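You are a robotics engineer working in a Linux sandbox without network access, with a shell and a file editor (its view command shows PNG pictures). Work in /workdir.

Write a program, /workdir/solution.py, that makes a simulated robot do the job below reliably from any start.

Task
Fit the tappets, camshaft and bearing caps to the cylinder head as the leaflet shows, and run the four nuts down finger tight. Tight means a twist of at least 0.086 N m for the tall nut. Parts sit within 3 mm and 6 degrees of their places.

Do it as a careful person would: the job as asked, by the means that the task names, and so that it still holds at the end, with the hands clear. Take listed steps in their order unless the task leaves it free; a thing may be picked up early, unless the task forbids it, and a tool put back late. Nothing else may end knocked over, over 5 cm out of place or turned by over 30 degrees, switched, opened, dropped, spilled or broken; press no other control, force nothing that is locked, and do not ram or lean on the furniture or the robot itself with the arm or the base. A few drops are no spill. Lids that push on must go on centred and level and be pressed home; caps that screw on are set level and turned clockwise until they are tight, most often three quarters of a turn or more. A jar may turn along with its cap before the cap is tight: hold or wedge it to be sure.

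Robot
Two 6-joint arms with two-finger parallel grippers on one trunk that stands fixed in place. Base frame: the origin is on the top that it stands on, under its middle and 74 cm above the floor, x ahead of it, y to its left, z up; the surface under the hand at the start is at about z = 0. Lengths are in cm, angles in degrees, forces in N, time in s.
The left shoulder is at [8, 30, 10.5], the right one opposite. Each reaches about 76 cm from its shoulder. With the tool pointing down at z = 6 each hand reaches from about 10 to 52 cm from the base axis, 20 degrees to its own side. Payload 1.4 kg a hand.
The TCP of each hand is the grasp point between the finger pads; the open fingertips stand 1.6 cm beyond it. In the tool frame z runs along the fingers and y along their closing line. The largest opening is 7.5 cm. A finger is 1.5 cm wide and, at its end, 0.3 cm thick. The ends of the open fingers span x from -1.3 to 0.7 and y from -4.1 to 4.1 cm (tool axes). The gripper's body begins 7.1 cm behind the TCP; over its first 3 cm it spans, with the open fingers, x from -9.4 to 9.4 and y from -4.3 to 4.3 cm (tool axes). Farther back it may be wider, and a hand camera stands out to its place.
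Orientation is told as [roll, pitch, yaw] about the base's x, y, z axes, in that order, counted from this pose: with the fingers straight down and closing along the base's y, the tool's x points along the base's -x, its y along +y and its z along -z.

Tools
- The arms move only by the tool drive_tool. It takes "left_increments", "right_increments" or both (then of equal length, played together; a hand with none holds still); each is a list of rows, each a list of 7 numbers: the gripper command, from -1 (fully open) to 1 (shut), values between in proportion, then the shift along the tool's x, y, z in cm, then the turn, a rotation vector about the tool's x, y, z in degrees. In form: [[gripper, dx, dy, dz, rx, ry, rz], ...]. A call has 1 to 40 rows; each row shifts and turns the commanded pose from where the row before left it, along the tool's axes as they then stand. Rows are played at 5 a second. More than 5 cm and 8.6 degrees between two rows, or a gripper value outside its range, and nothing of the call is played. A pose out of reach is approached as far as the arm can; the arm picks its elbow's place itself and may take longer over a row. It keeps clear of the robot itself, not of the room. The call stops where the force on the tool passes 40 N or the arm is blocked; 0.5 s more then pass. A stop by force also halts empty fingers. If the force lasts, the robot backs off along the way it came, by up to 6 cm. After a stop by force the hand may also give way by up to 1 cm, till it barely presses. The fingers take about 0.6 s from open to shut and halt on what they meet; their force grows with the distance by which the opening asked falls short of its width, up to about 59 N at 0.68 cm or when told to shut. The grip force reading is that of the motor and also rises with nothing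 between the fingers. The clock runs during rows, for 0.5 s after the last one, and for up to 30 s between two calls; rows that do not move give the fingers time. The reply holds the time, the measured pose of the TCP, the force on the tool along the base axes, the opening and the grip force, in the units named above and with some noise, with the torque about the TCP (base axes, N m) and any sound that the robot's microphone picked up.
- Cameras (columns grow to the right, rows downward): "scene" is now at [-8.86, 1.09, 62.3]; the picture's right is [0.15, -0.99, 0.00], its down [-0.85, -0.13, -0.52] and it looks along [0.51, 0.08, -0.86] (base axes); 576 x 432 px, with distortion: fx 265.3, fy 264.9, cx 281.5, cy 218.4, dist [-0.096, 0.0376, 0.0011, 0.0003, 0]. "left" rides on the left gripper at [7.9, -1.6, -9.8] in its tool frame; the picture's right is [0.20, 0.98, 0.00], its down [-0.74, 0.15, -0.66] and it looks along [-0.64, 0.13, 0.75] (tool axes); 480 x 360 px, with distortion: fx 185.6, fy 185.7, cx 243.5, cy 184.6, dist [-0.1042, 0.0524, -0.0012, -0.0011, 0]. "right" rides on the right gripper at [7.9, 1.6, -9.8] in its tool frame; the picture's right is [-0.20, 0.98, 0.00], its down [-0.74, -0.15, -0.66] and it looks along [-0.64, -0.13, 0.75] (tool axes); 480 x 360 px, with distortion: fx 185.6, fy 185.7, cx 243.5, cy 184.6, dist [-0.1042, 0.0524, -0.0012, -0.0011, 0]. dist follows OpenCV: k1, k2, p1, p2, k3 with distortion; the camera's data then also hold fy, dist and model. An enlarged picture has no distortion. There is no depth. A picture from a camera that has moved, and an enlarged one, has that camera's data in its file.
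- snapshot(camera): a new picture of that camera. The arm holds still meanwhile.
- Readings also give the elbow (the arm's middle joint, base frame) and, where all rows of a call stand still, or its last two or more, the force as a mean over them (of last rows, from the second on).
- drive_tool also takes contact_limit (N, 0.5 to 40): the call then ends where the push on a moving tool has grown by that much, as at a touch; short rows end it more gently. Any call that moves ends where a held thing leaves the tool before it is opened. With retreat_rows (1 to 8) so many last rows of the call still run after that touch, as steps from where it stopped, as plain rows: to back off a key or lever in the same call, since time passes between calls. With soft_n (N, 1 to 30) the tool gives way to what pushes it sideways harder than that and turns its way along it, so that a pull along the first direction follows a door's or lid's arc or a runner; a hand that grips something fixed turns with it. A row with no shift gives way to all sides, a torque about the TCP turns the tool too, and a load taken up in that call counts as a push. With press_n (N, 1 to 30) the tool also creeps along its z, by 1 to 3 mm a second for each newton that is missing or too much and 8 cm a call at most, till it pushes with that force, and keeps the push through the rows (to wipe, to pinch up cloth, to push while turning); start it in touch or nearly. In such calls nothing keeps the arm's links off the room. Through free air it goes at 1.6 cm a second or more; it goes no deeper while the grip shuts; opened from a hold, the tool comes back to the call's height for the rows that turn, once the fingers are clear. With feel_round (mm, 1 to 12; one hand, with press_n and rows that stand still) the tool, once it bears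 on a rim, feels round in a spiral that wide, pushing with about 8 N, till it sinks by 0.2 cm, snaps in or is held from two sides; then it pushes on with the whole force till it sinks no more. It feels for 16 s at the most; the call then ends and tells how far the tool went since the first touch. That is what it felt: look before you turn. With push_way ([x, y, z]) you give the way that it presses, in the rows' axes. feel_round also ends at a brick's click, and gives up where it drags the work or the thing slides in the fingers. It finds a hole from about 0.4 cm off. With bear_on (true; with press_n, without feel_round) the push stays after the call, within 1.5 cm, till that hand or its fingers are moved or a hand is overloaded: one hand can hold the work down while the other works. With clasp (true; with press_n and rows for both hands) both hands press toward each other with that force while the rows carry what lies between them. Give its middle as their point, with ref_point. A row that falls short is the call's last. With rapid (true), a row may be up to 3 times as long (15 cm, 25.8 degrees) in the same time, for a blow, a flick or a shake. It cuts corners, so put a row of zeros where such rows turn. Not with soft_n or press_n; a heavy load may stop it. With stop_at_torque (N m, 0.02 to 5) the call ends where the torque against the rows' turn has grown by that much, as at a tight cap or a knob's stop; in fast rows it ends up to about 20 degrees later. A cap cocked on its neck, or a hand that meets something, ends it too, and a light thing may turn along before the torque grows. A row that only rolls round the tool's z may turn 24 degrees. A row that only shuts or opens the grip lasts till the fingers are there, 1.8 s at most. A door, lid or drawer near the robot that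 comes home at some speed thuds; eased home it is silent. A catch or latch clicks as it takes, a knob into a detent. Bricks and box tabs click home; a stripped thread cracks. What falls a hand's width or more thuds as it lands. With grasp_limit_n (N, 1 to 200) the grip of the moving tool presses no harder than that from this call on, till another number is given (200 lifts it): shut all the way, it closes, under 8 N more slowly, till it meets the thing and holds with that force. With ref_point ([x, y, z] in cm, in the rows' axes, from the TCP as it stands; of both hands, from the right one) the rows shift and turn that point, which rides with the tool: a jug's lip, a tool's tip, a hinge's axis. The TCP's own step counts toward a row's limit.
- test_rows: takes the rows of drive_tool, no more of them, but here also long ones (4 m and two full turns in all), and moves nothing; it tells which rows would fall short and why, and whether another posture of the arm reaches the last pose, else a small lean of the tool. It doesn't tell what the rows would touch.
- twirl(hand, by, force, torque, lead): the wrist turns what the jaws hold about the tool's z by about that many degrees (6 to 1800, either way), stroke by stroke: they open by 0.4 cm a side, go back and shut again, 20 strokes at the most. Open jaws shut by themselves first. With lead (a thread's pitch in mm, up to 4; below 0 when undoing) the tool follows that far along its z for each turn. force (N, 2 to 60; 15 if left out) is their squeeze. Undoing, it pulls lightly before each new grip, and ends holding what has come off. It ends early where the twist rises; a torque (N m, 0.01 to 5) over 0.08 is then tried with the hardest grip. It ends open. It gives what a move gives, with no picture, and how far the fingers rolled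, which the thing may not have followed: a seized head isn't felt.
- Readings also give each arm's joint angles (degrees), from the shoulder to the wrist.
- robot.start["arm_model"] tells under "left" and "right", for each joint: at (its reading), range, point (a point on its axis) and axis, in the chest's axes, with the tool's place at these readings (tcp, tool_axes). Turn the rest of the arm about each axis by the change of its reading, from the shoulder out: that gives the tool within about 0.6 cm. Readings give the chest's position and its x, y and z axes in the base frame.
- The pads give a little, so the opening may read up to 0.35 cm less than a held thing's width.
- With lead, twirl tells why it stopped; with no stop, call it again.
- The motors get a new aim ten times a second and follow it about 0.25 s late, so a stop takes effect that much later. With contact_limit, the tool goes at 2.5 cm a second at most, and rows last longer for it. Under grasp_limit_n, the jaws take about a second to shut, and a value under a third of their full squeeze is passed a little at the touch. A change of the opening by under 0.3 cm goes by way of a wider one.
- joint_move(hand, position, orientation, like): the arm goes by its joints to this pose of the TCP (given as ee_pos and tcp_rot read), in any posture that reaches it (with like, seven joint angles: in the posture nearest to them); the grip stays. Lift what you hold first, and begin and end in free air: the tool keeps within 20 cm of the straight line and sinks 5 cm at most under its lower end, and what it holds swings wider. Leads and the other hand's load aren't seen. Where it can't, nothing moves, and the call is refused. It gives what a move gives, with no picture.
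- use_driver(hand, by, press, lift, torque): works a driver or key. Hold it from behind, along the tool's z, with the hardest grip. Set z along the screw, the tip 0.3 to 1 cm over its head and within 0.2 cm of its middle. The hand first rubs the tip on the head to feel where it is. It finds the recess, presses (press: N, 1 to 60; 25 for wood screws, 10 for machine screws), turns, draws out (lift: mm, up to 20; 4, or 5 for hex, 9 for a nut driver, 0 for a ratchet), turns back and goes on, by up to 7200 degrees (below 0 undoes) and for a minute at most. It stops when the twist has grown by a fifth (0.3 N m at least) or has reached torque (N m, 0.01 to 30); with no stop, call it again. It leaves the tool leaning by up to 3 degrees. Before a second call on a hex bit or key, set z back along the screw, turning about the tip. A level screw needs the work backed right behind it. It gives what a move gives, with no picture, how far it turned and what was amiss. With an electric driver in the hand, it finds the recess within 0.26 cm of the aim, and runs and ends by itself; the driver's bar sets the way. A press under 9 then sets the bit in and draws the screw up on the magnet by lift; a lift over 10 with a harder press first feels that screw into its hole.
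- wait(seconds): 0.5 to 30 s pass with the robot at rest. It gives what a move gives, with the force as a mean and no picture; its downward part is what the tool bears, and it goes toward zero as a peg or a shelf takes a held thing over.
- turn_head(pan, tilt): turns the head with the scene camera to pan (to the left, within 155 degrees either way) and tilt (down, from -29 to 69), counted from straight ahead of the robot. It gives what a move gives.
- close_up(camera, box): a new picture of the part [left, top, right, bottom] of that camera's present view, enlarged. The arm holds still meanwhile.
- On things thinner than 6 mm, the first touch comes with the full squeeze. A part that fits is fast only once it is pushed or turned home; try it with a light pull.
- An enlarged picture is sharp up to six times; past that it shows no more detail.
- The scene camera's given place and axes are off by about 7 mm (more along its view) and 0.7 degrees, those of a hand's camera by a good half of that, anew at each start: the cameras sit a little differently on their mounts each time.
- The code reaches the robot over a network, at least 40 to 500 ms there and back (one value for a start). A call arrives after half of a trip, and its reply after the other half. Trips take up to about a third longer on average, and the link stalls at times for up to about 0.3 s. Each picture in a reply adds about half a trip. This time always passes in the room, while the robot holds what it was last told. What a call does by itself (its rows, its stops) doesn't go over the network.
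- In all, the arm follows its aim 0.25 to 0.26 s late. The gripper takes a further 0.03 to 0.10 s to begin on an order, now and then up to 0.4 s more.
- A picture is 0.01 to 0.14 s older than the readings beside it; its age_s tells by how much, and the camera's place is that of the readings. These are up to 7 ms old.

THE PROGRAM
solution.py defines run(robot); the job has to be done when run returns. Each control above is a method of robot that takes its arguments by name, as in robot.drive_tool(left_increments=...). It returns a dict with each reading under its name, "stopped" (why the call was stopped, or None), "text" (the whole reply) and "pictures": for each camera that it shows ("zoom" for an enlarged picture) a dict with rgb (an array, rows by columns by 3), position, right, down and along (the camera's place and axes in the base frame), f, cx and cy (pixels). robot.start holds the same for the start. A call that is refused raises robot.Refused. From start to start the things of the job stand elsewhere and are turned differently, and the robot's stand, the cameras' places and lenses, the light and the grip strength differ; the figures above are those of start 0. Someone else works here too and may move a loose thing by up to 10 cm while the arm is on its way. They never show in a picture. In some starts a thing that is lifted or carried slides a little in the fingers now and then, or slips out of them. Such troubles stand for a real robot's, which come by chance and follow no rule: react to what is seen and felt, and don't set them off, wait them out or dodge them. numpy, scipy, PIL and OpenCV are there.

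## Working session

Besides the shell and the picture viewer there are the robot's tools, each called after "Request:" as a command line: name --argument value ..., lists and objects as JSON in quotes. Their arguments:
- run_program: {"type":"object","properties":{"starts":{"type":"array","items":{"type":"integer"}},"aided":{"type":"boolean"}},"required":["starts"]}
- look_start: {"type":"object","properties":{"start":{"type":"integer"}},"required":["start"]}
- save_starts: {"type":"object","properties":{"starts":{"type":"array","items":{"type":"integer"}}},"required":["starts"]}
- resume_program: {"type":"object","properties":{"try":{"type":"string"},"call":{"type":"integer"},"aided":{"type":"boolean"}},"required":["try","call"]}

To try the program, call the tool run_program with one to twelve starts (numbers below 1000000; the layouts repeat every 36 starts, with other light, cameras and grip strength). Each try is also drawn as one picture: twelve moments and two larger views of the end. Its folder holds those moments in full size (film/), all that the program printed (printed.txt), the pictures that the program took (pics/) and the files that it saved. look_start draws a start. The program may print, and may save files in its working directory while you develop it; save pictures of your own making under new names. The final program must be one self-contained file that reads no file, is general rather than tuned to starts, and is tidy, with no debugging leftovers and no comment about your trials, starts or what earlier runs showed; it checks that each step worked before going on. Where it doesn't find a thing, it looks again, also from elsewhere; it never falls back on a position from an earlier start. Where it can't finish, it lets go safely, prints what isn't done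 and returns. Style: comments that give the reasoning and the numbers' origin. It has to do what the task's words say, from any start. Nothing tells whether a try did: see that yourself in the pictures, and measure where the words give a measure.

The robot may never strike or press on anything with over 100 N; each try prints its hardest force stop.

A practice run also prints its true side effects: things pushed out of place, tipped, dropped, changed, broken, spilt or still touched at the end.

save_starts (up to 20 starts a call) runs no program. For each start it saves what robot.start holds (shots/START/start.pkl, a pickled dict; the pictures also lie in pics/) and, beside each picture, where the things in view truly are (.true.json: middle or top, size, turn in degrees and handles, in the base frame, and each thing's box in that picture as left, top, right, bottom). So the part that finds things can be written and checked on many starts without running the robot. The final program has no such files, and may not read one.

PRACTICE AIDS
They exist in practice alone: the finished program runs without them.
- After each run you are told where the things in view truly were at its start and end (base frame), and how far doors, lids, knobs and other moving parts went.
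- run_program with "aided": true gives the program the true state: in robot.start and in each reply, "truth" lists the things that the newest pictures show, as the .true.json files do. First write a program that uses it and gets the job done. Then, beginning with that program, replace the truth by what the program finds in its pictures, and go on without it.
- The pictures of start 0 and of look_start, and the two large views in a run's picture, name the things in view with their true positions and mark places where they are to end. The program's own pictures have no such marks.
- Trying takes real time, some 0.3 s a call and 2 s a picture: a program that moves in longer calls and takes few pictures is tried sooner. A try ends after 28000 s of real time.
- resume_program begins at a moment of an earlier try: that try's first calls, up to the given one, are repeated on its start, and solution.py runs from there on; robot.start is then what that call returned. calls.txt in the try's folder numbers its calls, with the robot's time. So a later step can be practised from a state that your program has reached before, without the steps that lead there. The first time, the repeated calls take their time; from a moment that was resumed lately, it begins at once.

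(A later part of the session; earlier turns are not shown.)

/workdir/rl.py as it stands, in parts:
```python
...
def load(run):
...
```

```bash
cd /workdir && sed -n 125,152p runs/018_start3/printed.txt | cut -c1-200; echo; sed -n 140,185p runs/018_start19/printed.txt | grep -v "scene sees" | cut -c1-200; echo; sed -n 385,410p runs/018_start19/printed.txt | cut -c1-200; cat rl.py
```

```text
   136 hover err [-0.03 -0.05  0.02] [ 0.05 -0.02 -0.01] F [ 0.00  0.00  1.00] op 2.27 59.5
   137 peck err [-0.03 -0.05 -0.70] [ 0.05 -0.01 -0.03] F [ 2.00  2.00  2.00] op 2.27 59.2
   138 seat err [-0.04 -0.04  0.00] [ 0.04 -0.01 -0.06] F [ 0.00  1.00  1.00] op 2.27 59.3
     141 right sees Head  0.85 183 [-0.03 -0.08 -0.08] [-0.25  0.10  0.03]
     142 right sees small tappet  0.76 118 [-0.06  0.02 -0.08] [ 0.24  0.35 -0.01]
142 t186    seat off [-0.01  0.02 -0.15] [ 0.24  0.35 -0.00] [('small b', [31.0, -24.3, 7.3], 77.0, 0)]
143 t188 move small tappet left 4.91 [48.89 -2.99 -0.05] the small tappet at 9.6 cm lean 30.00 [-38.00  43.00  69.00  37.00  93.00   9.00] [-55.00  15.00  96.00  37.00  92.00   7.00] 
     146 left sees small tappet  0.89 121 [ 0.04  0.06 -0.51] [ 0.12 -0.08 -0.02]
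     148 left sees small tappet  0.81 121 [-0.01 -0.13 -0.05] [ 0.00 -0.11 -0.01]
   149 down err [-0.15  0.05  0.16] [ 0.09  0.09  0.06] F [ 2.00 -0.00  4.00] op 3.98 0.0
   150 shut err [-0.15  0.05  0.14] [ 0.09  0.10  0.06] F [-1.00  1.00  2.00] op 2.27 59.0
   151 lifted  F [-7.00  4.00 -5.00] op 2.27 58.9
     152 left sees small tappet held 0.85 88 [-0.13 -0.01  0.03] [ 0.02  0.71 -0.02]
     154 left sees small tappet held 0.88 88 [ 0.04 -0.00 -0.02] [-0.07 -0.20  0.00]
     155 left sees Head  0.84 334 [-0.04 -0.06 -0.03] [-0.14 -0.18  0.09]
     157 left sees Head  0.75 316 [-0.02 -0.01 -0.01] [ 0.05 -0.16  0.12]
   161 hover err [-0.04 -0.05 -0.18] [ 0.01  0.47 -0.04] F [ 2.00 -2.00  1.00] op 2.27 59.3
   162 peck err [-0.12 -0.02 -0.61] [-0.06  0.37 -0.04] F [ 3.00 -3.00  2.00] op 2.27 58.8
   163 seat err [-0.13 -0.01  0.08] [-0.07  0.27 -0.04] F [ 3.00 -2.00  2.00] op 2.27 58.8
   165 !! ['stopped in row 2 (left hand): the held thing left the tool; the commanded pose is now the measured one']
     166 left sees Head  0.77 295 [-0.03  0.01 -0.09] [ 0.06 -0.07  0.12]
     167 left sees small tappet  0.68 121 [-0.10  0.01 -0.07] [-0.56  0.31  0.00]
167 t214    seat off [-0.02  0.02 -0.13] [-0.56  0.31  0.00] [('small b', [31.0, -5.1, 7.3], 31.0, 0)]
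168 t219 move camshaft left 8.36 [ 37.21   4.30   2.01] [ 31.43  13.60   1.95] lean 34.09 [-37.00  23.00  97.00  43.00 105.00  43.00] [-34.00  -0.00 127.00  31.00  87.00  -3.00] 
     171 left sees camshaft  0.73 294 [ 0.18 -0.01 -0.14] [ 0.31 -0.11 -0.21]
     173 left sees camshaft  0.72 282 [ 0.05 -0.02  0.01] [ 0.05 -0.01 -0.09]
   174 down err [-0.15  0.19 -0.16] [ 0.27  0.45 -0.22] F [-3.00  2.00  0.00] op 3.39 0.0
   175 shut err [-0.08  0.20 -0.15] [ 0.06  0.45 -0.03] F [ 0.00 -1.00  2.00] op 1.74 58.8

     202 right sees cap  0.93 97 [ 0.04 -0.00 -0.03] [ 0.06  0.60  0.68]
202 t278    seat off [ 0.01  0.00  0.01] [ 0.06  0.60  0.68] [('bearing', [26.0, -10.7, 10.9], 91.0, 0)]
204 t282 move cap left 4.95 [27.95 20.92 -0.05] the cap at 6.0 cm lean 15.00 [-17.00 -10.00 137.00  43.00 102.00  43.00] [-58.00  11.00  92.00  70.00  79.00 -55.00] 
     207 left sees cap  0.94 186 [ 0.05  0.14 -0.19] [-0.77 -0.27 -0.22]
     209 left sees cap  0.84 186 [ 0.09 -0.00  0.07] [ 0.72 -0.33  0.19]
   210 down err [-0.19  0.01 -0.06] [ 0.37  0.16 -0.21] F [-3.00 -2.00  0.00] op 3.75 0.1
   211 shut err [-0.24  0.04 -0.15] [ 0.51  0.32 -0.26] F [-0.00 -0.00  1.00] op 2.13 58.3
   212 lifted  F [-1.00  0.00 -6.00] op 2.13 57.6
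     213 left sees cap held 0.91 89 [ 0.08  0.02 -0.01] [ 0.22 -0.18  0.56]
   214 !! ['stopped in row 8 (left hand): the held thing left the tool; the commanded pose is now the measured one']
Setback: a part slipped out of the fingers.
214 t295 TROUBLE at ['step', 'fit_next', 'bring', 'insert', 'travel', 'glide', 'drive'] [('left', array([ 29.01,  11.26,  15.07])), ('right', array([ 25.44, -37.56,  16.79]))] 
226 t305 survey: missing [] head [26.01 -4.64] -0.20 cpu 30.48 
      cap [ 26.76  21.16   0.82] yaw -136 tilt 0 (array([ 0.06,  0.06, -0.08]), 45.0, 0)
      nut [ 24.35 -43.09   0.71] yaw 105 tilt 0 (array([-0.25,  0.01,  0.01]), 106.0, 0)
      nut [ 33.20 -34.21   0.70] yaw 147 tilt 0 (array([-0.20,  0.09, -0.00]), 28.0, 0)
      nut [ 12.41  15.80   0.71] yaw 120 tilt 0 (array([ 0.01,  0.10,  0.01]), 180.0, 0)
      nut [ 56.21  15.85   0.69] yaw 91 tilt 0 (array([-0.19, -0.15, -0.01]), -150.0, 0)
227 t305 move cap left 5.10 [26.76 21.16 -0.08] the cap at 6.0 cm lean 8.00 [-21.00  -8.00 135.00  46.00  95.00  26.00] [-55.00  15.00  87.00  74.00  85.00 -53.00] 
     230 left sees cap  0.93 186 [ 0.08  0.09 -0.16] [-0.72 -0.22  0.00]
     232 left sees cap  0.76 186 [-0.02  0.02  0.02] [-0.16 -0.13 -0.11]
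   233 down err [ 0.09  0.06 -0.08] [ 0.13 -0.30 -0.45] F [-0.00 -1.00  3.00] op 3.81 0.1
   234 shut err [ 0.09  0.06 -0.11] [ 0.14 -0.30 -0.45] F [ 0.00  1.00  2.00] op 2.13 58.1
   235 lifted  F [-1.00  1.00 -5.00] op 2.13 57.9
     236 left sees cap held 0.92 92 [-0.01 -0.05  0.04] [-0.26 -0.07 -0.91]
     238 left sees cap held 0.91 91 [-0.04 -0.01  0.02] [-0.35  0.13  0.00]
     239 left sees Head  0.82 198 [-0.08  0.06 -0.04] [ 0.10 -0.17 -0.14]
     241 left sees Head  0.83 172 [-0.15  0.00 -0.05] [ 0.05  0.26 -0.22]
   245 hover err [-0.02 -0.00  0.10] [ 0.16 -0.11 -0.04] F [ 1.00 -1.00 -0.00] op 2.13 57.7
   246 peck err [ 0.01 -0.06 -0.84] [ 0.03 -0.02 -0.12] F [ 4.00 -4.00  2.00] op 2.13 57.9
   249 seat err [ 0.01 -0.08  0.22] [ 0.50 -0.32 -0.34] F [ 4.00 -5.00  5.00] op 2.13 58.1
     252 left sees Head  0.87 186 [-0.27 -0.05 -0.03] [ 0.10  0.44 -0.28]
     253 left sees cap  0.87 128 [ 0.07  0.02  0.02] [-0.51 -0.14 -0.42]
253 t340    seat off [ 0.01  0.01  0.08] [-0.51 -0.14 -0.42] [('bearing', [26.0, 1.3, 10.9], 90.0, 0)]
262 t345 move nut right 4.27 [ 33.20 -34.21  -0.00] the nut at -2.8, 6.0 cm lean 15.00 [-10.00   2.00 127.00  37.00  86.00  -5.00] [ 60.00  14.00  84.00  68.00  88.00   2.00] 
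     265 right sees nut  0.93 94 [-0.23 -0.03 -0.12] [-0.03  0.70  0.22]
     267 right sees nut  0.95 94 [-0.03 -0.05 -0.03] [ 0.01  0.25 -0.05]
   268 down err [-0.30  0.22 -0.08] [-0.46  0.63 -0.09] F [ 0.00  2.00  2.00] op 3.33 0.0

731 t1338    turned 3.27 
732 t1343 move nut left 4.65 [56.21 15.85 -0.01] the nut at 2.8, -6.0 cm lean 30.00 [-17.00  41.00  74.00  37.00  83.00 -14.00] [-60.00  24.00  72.00  54.00  92.00   2.00] 
     735 left sees nut  0.94 94 [-0.04  0.22 -0.54] [ 0.46  0.22 -0.70]
     737 left sees nut  0.90 94 [ 0.00  0.03 -0.06] [ 0.08  0.15 -0.25]
   738 down err [-0.09  0.01  0.57] [-0.00 -0.39 -0.39] F [ 0.00  1.00  2.00] op 3.33 0.2
   739 shut err [-0.02 -0.02  0.52] [ 0.18 -0.69 -0.14] F [-2.00  0.00  2.00] op 1.59 58.3
   740 lifted  F [-0.00 -0.00 -2.00] op 1.59 58.5
     741 left sees nut held 0.97 62 [ 0.02 -0.05  0.08] [-0.14  0.00 -0.10]
     743 left sees nut held 0.96 62 [-0.01 -0.00  0.00] [-0.03  0.01  0.00]
     744 left sees Head  0.89 35 [-0.04  0.01  0.00] [-0.14  0.08 -0.06]
     746 left sees Head  0.96 27 [ 0.10  0.02 -0.08] [-0.20  0.10 -0.01]
   750 hover err [-0.11  0.03  0.21] [-0.04 -0.16 -0.16] F [ 1.00 -3.00  2.00] op 1.59 57.9
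   753 peck err [-0.15 -0.00 -0.47] [ 0.17 -1.05 -0.12] F [ 2.00 -4.00  7.00] op 1.59 58.6
   753 seat err [-0.15 -0.00  0.08] [ 0.17 -1.05 -0.12] F [ 2.00 -4.00  7.00] op 1.59 58.6
     756 left sees Head  0.94 17 [-0.06 -0.03 -0.02] [-0.03  0.02  0.00]
Setback: the hand's camera does not make out the head.
756 t1375 TROUBLE at ['step', 'fit_next', 'bring', 'check_seat', 'seen_on_head', 'head_near'] [('left', array([28.44, -9.93, 18.19])), ('right', array([ 26.25, -37.39,  16.93]))] 
758 t1383 move nut right 4.85 [ 28.76 -10.65  12.58] the nut at 2.8, -6.0 cm lean 15.00 [ 39.00   1.00  98.00  67.00  83.00 -19.00] [ 39.00   1.00  98.00  67.00  83.00 -19.00] 
     761 right sees nut  0.91 94 [ 0.03 -0.05 -0.10] [-0.04 -0.48 -0.85]
     763 right sees nut  0.88 94 [-0.01  0.02  0.02] [-0.29  0.36  0.55]
   764 down err [-0.15  0.15  0.09] [-0.70  0.56 -0.36] F [ 3.00  4.00  3.00] op 2.52 0.1
   765 shut err [ 0.03  0.07  0.07] [-0.19  0.45 -0.45] F [ 2.00  3.00  2.00] op 1.62 58.1
   766 lifted  F [-1.00 -1.00 -4.00] op 1.62 57.8
     767 right sees nut held 0.95 55 [ 0.04  0.01  0.05] [-0.58 -2.42 -0.32]
     769 right sees nut held 0.96 54 [ 0.00 -0.00 -0.00] [-0.05 -0.02 -0.14]
     770 right sees Head  0.90 118 [-0.02 -0.03 -0.08] [-0.05 -0.11  0.20]
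"""run logs: rl.py RUN n n n  -> fits at these calls drawn to v/a.png"""
from dev import *
import cv2
G=load_src(); globals().update(G)
def runpath(r): return r if os.path.isdir(r) else glob.glob('/workdir/runs/%s*_start%s'%tuple(r.split(':')))[0]
def unpack(r):
    r=dict(r)
    if r.get('pictures'): r['pictures']={k:dict(p,rgb=cv2.imdecode(p['rgb'],1)) for k,p in r['pictures'].items()}
    return r
def load(run):
    calls,fits=[],[]
    with open(runpath(run)+'/log.pkl','rb') as f:
        while True:
            try: x=pickle.load(f)
            except Exception: break
            if x[0]=='fit': fits.append(dict(x[2],n=x[1]))
            else: calls.append(x)
    return calls,fits
MODELS={'large tappet':Tappet('large tappet',1.45),'small tappet':Tappet('small tappet',1.2),'nut':Nut(),'cap':Cap(),'camshaft':Camshaft(),'Head':Head(),'Leaflet':Leaflet()}
def view_at(calls,n):
    p=unpack(calls[n][2])['pictures']; return View(p.get('zoom') or list(p.values())[0])
def fit_view(calls,f):
    n=f['n']
    while not calls[n][2].get('pictures'): n-=1
    v=view_at(calls,n); v.pose=f['pose']; m=MODELS[f['name']]
    return v,(plain(m) if f['plain'] else m),[Solid(c,p) for c,p in f['screens']]
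def show(items,cols=3,scale=1.2,raw=False):
    imgs,labels=[],[]
    for run,ns in items:
        calls,fits=load(run)
        for n in ns:
            F=[f for f in fits if f['n']==n]
            if F:
                f=max(F,key=lambda f:f['score']); v,m,s=fit_view(calls,f)
                im=draw(v,m,f['T'],s,scale,G) if not raw else cv2.resize(v.rgb,None,fx=scale,fy=scale); labels.append('%s %d %s %.2f'%(run,n,f['name'],f['score']))
            else: im=cv2.resize(view_at(calls,n).rgb,None,fx=scale,fy=scale); labels.append('%s %d'%(run,n))
            imgs.append(cv2.resize(im,(int(480*scale),int(360*scale)),interpolation=cv2.INTER_AREA))
    sheet('/workdir/v/a.png',imgs,cols,labels)
if __name__=='__main__':
    items=[]; raw=False; scale=1.1; cols=3
    for a in sys.argv[1:]:
        if a=='raw': raw=True
        elif a.startswith('x'): scale=float(a[1:])
        elif a.startswith('c'): cols=int(a[1:])
        elif ':' in a: items.append((a,[]))
        else: items[-1][1].append(int(a))
    show(items,cols,scale,raw)
```

```bash
cd /workdir && python3 rl.py 018:0 178 183 184 196 199 217 2>&1 | tail -3; sed -n 176,200p runs/018_start0/calls.txt | cut -c1-160
```

```text
    p=unpack(calls[n][2])['pictures']; return View(p.get('zoom') or list(p.values())[0])
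                                                                    ~~~~~~~~~~~~~~~~^^^
IndexError: list index out of range
176 267.3 s drive_tool
177 269.2 s drive_tool
178 269.5 s close_up
179 272.5 s drive_tool
180 274.0 s drive_tool
181 275.6 s drive_tool
182 278.7 s drive_tool
183 281.8 s drive_tool
184 286.6 s drive_tool
185 288.0 s turn_head
186 288.3 s snapshot
187 288.8 s close_up
188 289.6 s snapshot
189 290.3 s close_up
190 292.3 s close_up
191 293.4 s close_up
192 294.6 s close_up
193 295.3 s close_up
194 296.0 s close_up
195 296.8 s close_up
196 297.7 s close_up
197 301.8 s drive_tool
198 305.9 s drive_tool
199 306.2 s close_up
200 309.4 s drive_tool
```

```bash
cd /workdir && python3 rl.py raw 018:0 178 187 196 199 217 018:19 756 2>&1 | tail -3; python3 - <<'E'
from rl import *
for r,n in (('018:0',179),('018:19',214),('018:3',165)):
    calls,f=load(r); print(calls[n][2]['text']); print(len(calls[n][1].get('left_increments') or calls[n][1].get('right_increments')), calls[n-1][2].get('time_s'))
E
```

```text
time_s: 272.5
left_ee_pos: [26.03, 37.4, 16.81]
left_tcp_rot: [0.3, -25.1, 20.0]
left_contact_force: [-0.3, -1.3, -0.7]
left_moment: [0.04, -0.01, 0.0]
left_opening: 3.04
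left_finger_force: 0.0
left_joint angles: [-20.0, -25.5, 0.0, 115.2, 65.2, 90.3, 0.0]
left_elbow: [-2.81, 26.81, 34.3]
right_ee_pos: [32.06, 7.98, 21.79]
right_tcp_rot: [-35.8, -22.9, 108.3]
right_contact_force: [-3.9, -5.6, -4.3]
right_moment: [-0.04, 0.03, -0.08]
right_opening: 0.0
right_finger_force: 44.7
right_joint angles: [63.0, 14.2, 0.0, 77.0, 48.2, 100.8, -41.8]
right_elbow: [9.81, -22.4, 36.1]
right joints allow a turn about the tool's z of: [160.0, -70.0]
chest position: [0.0, -0.0, 10.52]
chest axes: [[1.0, 0.0, 0.0], [0.0, 1.0, 0.0], [0.0, 0.0, 1.0]]
head pan, tilt: [0.0, 60.0]
stopped in row 8 (right hand): the held thing left the tool; the commanded pose is now the measured one
9 None
time_s: 295.2
left_ee_pos: [29.08, 11.33, 15.19]
left_tcp_rot: [-4.0, -18.3, -28.0]
left_contact_force: [1.6, -2.5, 3.0]
left_moment: [0.03, 0.06, 0.04]
left_opening: 0.0
left_finger_force: 44.3
left_joint angles: [37.1, -2.2, 0.0, 100.4, 63.1, 88.9, 8.7]
left_elbow: [6.79, 29.4, 36.89]
right_ee_pos: [25.84, -37.4, 16.78]
right_tcp_rot: [-0.3, -25.1, -19.9]
right_contact_force: [-0.3, 1.4, 0.9]
right_moment: [0.01, 0.0, -0.01]
right_opening: 2.94
right_finger_force: 0.1
right_joint angles: [-20.2, -25.8, 0.0, 115.5, 65.2, 90.2, -0.3]
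right_elbow: [-2.9, -26.71, 34.3]
left joints allow a turn about the tool's z of: [130.0, -110.0]
chest position: [-0.0, -0.01, 10.51]
chest axes: [[1.0, 0.0, 0.0], [0.0, 1.0, 0.0], [0.0, 0.0, 1.0]]
head pan, tilt: [0.1, 60.0]
stopped in row 8 (left hand): the held thing left the tool; the commanded pose is now the measured one
10 None
time_s: 214.0
left_ee_pos: [30.54, -5.39, 11.63]
left_tcp_rot: [2.4, -32.8, -62.8]
left_contact_force: [5.1, -5.5, 3.5]
left_moment: [0.12, 0.1, -0.05]
left_opening: 3.33
left_finger_force: 0.0
left_joint angles: [55.2, 14.4, 0.0, 93.7, 39.1, 88.3, -6.4]
left_elbow: [10.92, 23.0, 36.1]
right_ee_pos: [26.19, -37.42, 16.78]
right_tcp_rot: [0.0, -25.3, -20.5]
right_contact_force: [0.1, 0.1, 0.5]
right_moment: [0.0, 0.03, -0.01]
right_opening: 3.08
right_finger_force: 0.1
right_joint angles: [-20.1, -25.3, 0.0, 115.3, 64.7, 90.1, 0.3]
right_elbow: [-2.7, -26.78, 34.39]
left joints allow a turn about the tool's z of: [110.0, -130.0]
chest position: [0.01, -0.0, 10.5]
chest axes: [[1.0, 0.0, 0.0], [0.0, 1.0, 0.0], [0.0, 0.0, 1.0]]
head pan, tilt: [0.1, 60.0]
stopped in row 2 (left hand): the held thing left the tool; the commanded pose is now the measured one
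2 212.9
```

View /workdir/v/a.png

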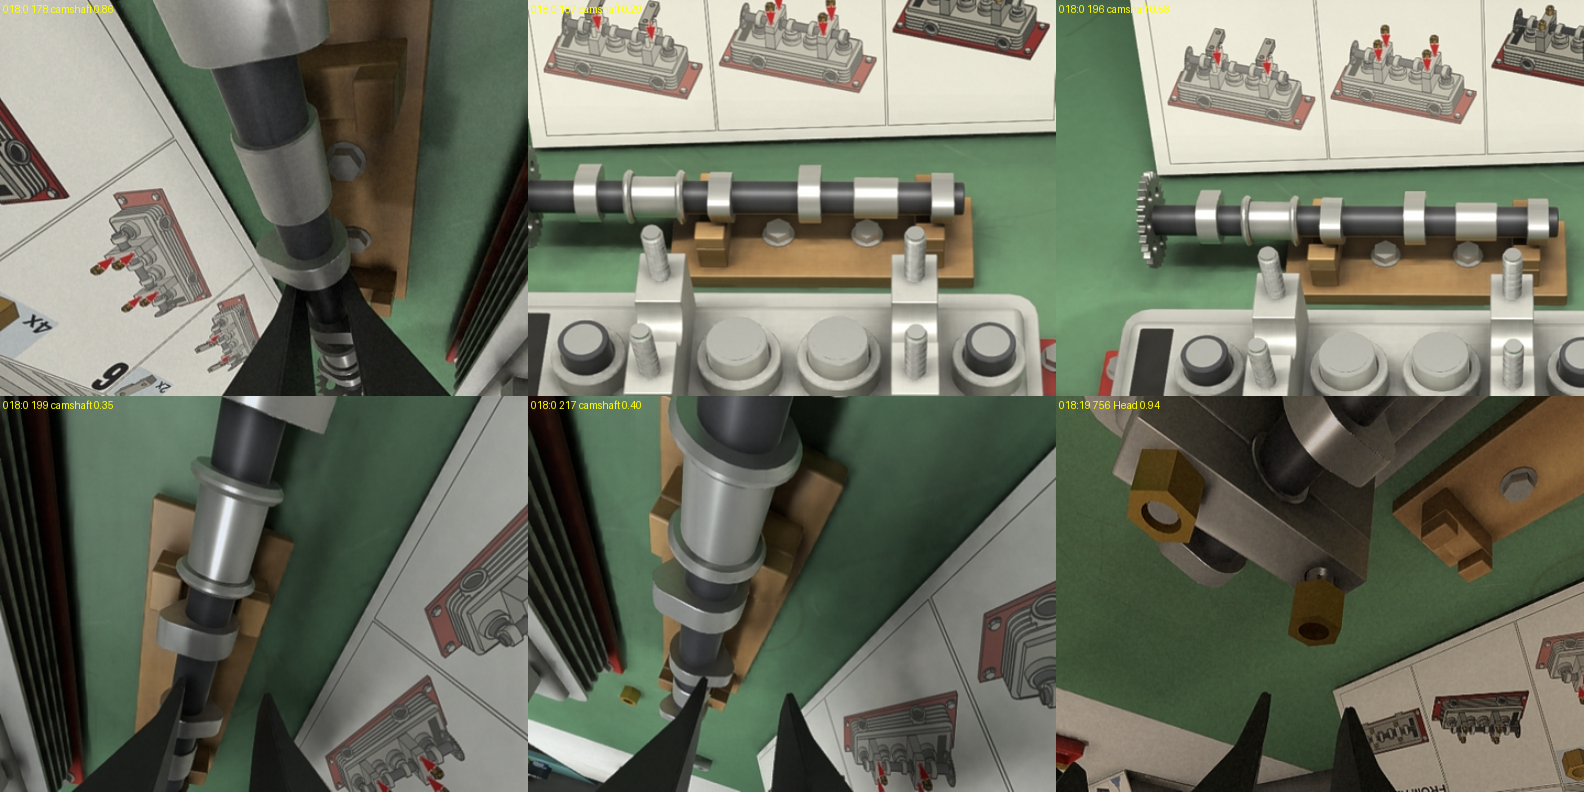

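```bash
cd /workdir && python3 - <<'E'
from rl import *
calls,f=load('018:3')
for n in list(range(1008,1019))+list(range(1026,1032)):
    name,kw,r=calls[n]
    if name=='drive_tool':
        rows=kw.get('right_increments')
        print(n,r['time_s'],r['right_ee_pos'],r['right_opening'],r['right_finger_force'],r['right_contact_force'],len(rows),rows[0][0],{k:v for k,v in kw.items() if 'incre' not in k},r['stopped'])
for n in range(162,167):
    name,kw,r=calls[n]
    if name=='drive_tool':
        rows=kw.get('left_increments')
        print(n,r['time_s'],r['left_ee_pos'],r['left_opening'],r['left_finger_force'],len(rows),rows[0][0],r['stopped'])
E
python3 rl.py raw 018:3 1011 1019 1020 1025
```

```text
1008 1717.9 [33.87, -9.58, 16.05] 2.58 0.0 [-4.4, -2.0, -2.8] 2 0.30666666666666664 {} None
1009 1718.7 [33.68, -9.73, 16.3] 2.58 0.0 [-4.7, -3.5, -3.6] 1 0.30666666666666664 {} None
1012 1719.9 [33.76, -9.66, 15.07] 2.58 0.2 [4.8, 3.6, 3.4] 1 0.30666666666666664 {} None
1013 1721.5 [33.61, -9.3, 14.77] 2.55 0.0 [1.2, 4.3, 6.4] 5 0.30666666666666664 {} None
1014 1723.0 [33.55, -9.27, 14.76] 2.55 0.0 [0.6, 4.2, 7.6] 5 0.30666666666666664 {} None
1015 1726.0 [33.92, -9.59, 14.74] 0.0 31.0 [-0.4, 2.3, 5.0] 5 1.0 {'grasp_limit_n': 15.0} None
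1016 1727.2 [33.89, -9.46, 14.6] 0.0 31.3 [-2.5, -2.0, 0.8] 3 1.0 {} None
1017 1728.3 [34.36, -9.12, 14.83] 2.6 0.0 [0.4, -0.5, 1.7] 2 0.30666666666666664 {} None
1018 1729.3 [34.37, -9.28, 17.32] 2.6 0.1 [-4.9, -3.4, -3.4] 2 0.30666666666666664 {} None
1026 1735.8 [33.68, -9.68, 15.12] 2.6 0.0 [7.2, 5.5, 3.9] 1 0.30666666666666664 {} None
1027 1737.4 [33.62, -9.71, 14.34] 2.6 0.1 [1.2, 2.6, 1.6] 5 0.30666666666666664 {} None
1028 1738.9 [33.86, -9.77, 13.92] 2.6 0.2 [2.3, 1.5, 1.4] 5 0.30666666666666664 {} None
1029 1741.1 [33.88, -9.76, 13.8] 1.68 14.8 [2.5, 2.7, 2.1] 5 1.0 {'grasp_limit_n': 15.0} None
1030 1742.8 [33.74, -9.49, 13.79] 1.82 18.2 [-3.3, -3.8, 0.3] 3 1.0 {} None
1031 1744.0 [33.72, -9.45, 13.79] 2.63 0.2 [0.1, -0.8, -0.4] 2 0.30666666666666664 {} None
162 210.6 [30.48, -5.15, 10.37] 2.27 58.8 4 1.0 None
163 211.6 [30.51, -5.12, 9.96] 2.27 58.8 2 1.0 None
164 212.9 [30.55, -5.11, 9.79] 3.33 23.7 3 0.18133333333333324 None
165 214.0 [30.54, -5.39, 11.63] 3.33 0.0 2 0.18133333333333324 stopped in row 2 (left hand): the held thing left the tool; the commanded pose is now the measured one
```

```bash
cd /workdir && python3 - <<'E'
from rl import *
for k in (3,10,19,2,16):
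    calls,f=load('018:%d'%k)
    seq=[]
    for n,(name,kw,r) in enumerate(calls):
        if r.get('pictures') and r.get('truth'):
            for t in r['truth']:
                if 'camshaft' in t['name']:
                    x=(tuple(t['centre']),t['yaw'],t['tilt'])
                    if not seq or seq[-1][1]!=x: seq.append((n,x))
    print(k,seq[-4:])
    H=[(round(x['score'],2),x['count']) for x in f if x['name']=='Head']
    print('  head low',sorted(H)[:6],'few',sorted(H,key=lambda h:h[1])[:5])
    print('  pole cam',[(x['n'],round(x['score'],2),x['count']) for x in f if x['name']=='camshaft' and calls[x['n']][1].get('camera')=='scene'])
t=[r for n,k,r in calls if r.get('truth')][-1]['truth'][0]; print(t)
p=[r['pictures'] for n,k,r in calls if k.get('camera')=='scene'][-1]; print({k:v for k,v in list(p.values())[0].items() if k!='rgb'})
E
grep -h "seat off" runs/018_start*/printed.txt | cut -c1-150 | awk '{print}' | grep -i "camsh"
```

```text
3 [(196, ((32.8, 13.2, 4.8), 153.0, 29)), (198, ((31.0, -13.9, 12.9), -91.0, 7)), (201, ((31.0, -13.5, 12.0), -90.0, 4)), (213, ((31.0, -13.3, 10.0), -90.0, 1))]
  head low [(0.71, 124), (0.74, 77), (0.75, 88), (0.75, 264), (0.75, 316), (0.77, 175)] few [(0.99, 20), (0.87, 22), (0.98, 24), (0.98, 34), (0.99, 46)]
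  pole cam [(38, 0.29, 381), (40, 0.86, 342), (82, 0.29, 379), (84, 0.86, 341)]
10 [(187, ((15.0, -17.4, 5.4), 149.0, 11)), (189, ((30.9, 6.4, 13.5), -90.0, 2)), (192, ((30.8, 6.7, 11.9), -90.0, 2)), (203, ((31.0, 6.6, 10.0), -90.0, 1))]
  head low [(0.74, 193), (0.75, 189), (0.75, 194), (0.77, 176), (0.79, 138), (0.8, 119)] few [(0.88, 51), (0.86, 51), (0.88, 52), (0.83, 55), (0.89, 59)]
  pole cam [(38, 0.3, 393), (51, 0.75, 213)]
19 [(157, ((35.0, -16.7, 5.5), -87.0, 18)), (159, ((26.0, -3.6, 13.6), -90.0, 2)), (162, ((26.0, -3.4, 12.3), -90.0, 1)), (169, ((26.0, -3.4, 10.0), -90.0, 1))]
  head low [(0.67, 93), (0.68, 96), (0.68, 98), (0.74, 115), (0.77, 317), (0.78, 221)] few [(0.94, 17), (0.96, 27), (0.96, 34), (0.89, 35), (0.96, 40)]
  pole cam [(38, 0.24, 413), (40, 0.78, 339)]
2 [(160, ((43.9, -4.3, 6.3), -90.0, 0)), (162, ((30.8, -3.4, 13.4), -90.0, 1)), (165, ((30.9, -3.5, 12.3), -90.0, 1)), (177, ((31.0, -3.3, 10.0), -90.0, 0))]
  head low [(0.65, 77), (0.67, 68), (0.67, 81), (0.75, 285), (0.75, 294), (0.75, 301)] few [(0.87, 36), (0.93, 39), (0.92, 39), (0.82, 50), (0.93, 52)]
  pole cam [(38, 0.74, 415)]
16 [(171, ((25.5, -15.8, 4.7), 22.0, 15)), (173, ((26.3, 6.6, 13.3), -90.0, 3)), (176, ((26.0, 6.6, 12.2), -90.0, 2)), (184, ((26.0, 6.7, 10.0), -90.0, 2))]
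  head low [(0.76, 314), (0.76, 329), (0.79, 147), (0.79, 289), (0.79, 303), (0.79, 304)] few [(0.94, 60), (0.95, 64), (0.94, 66), (0.91, 67), (0.87, 70)]
  pole cam [(38, 0.3, 411), (40, 0.82, 416)]
{'name': 'small black tappet', 'centre': [26.0, -4.3, 7.3], 'size': [2.4, 2.4, 2.6], 'yaw': 110.0, 'tilt': 0, 'foot_top_z': [6.0, 8.6]}
{'position': array([-8.92,  0.01, 62.16]), 'right': array([ 0., -1.,  0.]), 'down': array([-0.87, -0.  , -0.5 ]), 'along': array([ 0.5 ,  0.  , -0.87]), 'f': 1517.2, 'cx': 80.5, 'cy': 448.4, 'age_s': 0.031}
204 t250    seat off [ 0.03 -0.03 -0.17] [-0.10  0.17 -0.02] [('camshaf', [31.0, 6.6, 10.0], -90.0, 1)]
185 t250    seat off [ 0.01  0.02 -0.18] [ 0.22 -1.47  0.05] [('camshaf', [26.0, 6.7, 10.0], -90.0, 2)]
170 t240    seat off [-0.02 -0.02 -0.17] [-0.05 -1.04  0.00] [('camshaf', [26.0, -3.4, 10.0], -90.0, 1)]
178 t218    seat off [ 0.04  0.03 -0.15] [ 0.33 -1.00  0.11] [('camshaf', [31.0, -3.3, 10.0], -90.0, 0)]
214 t277    seat off [-0.03  0.02 -0.05] [-0.09  0.23 -0.05] [('camshaf', [31.0, -13.3, 10.0], -90.0, 1)]
```

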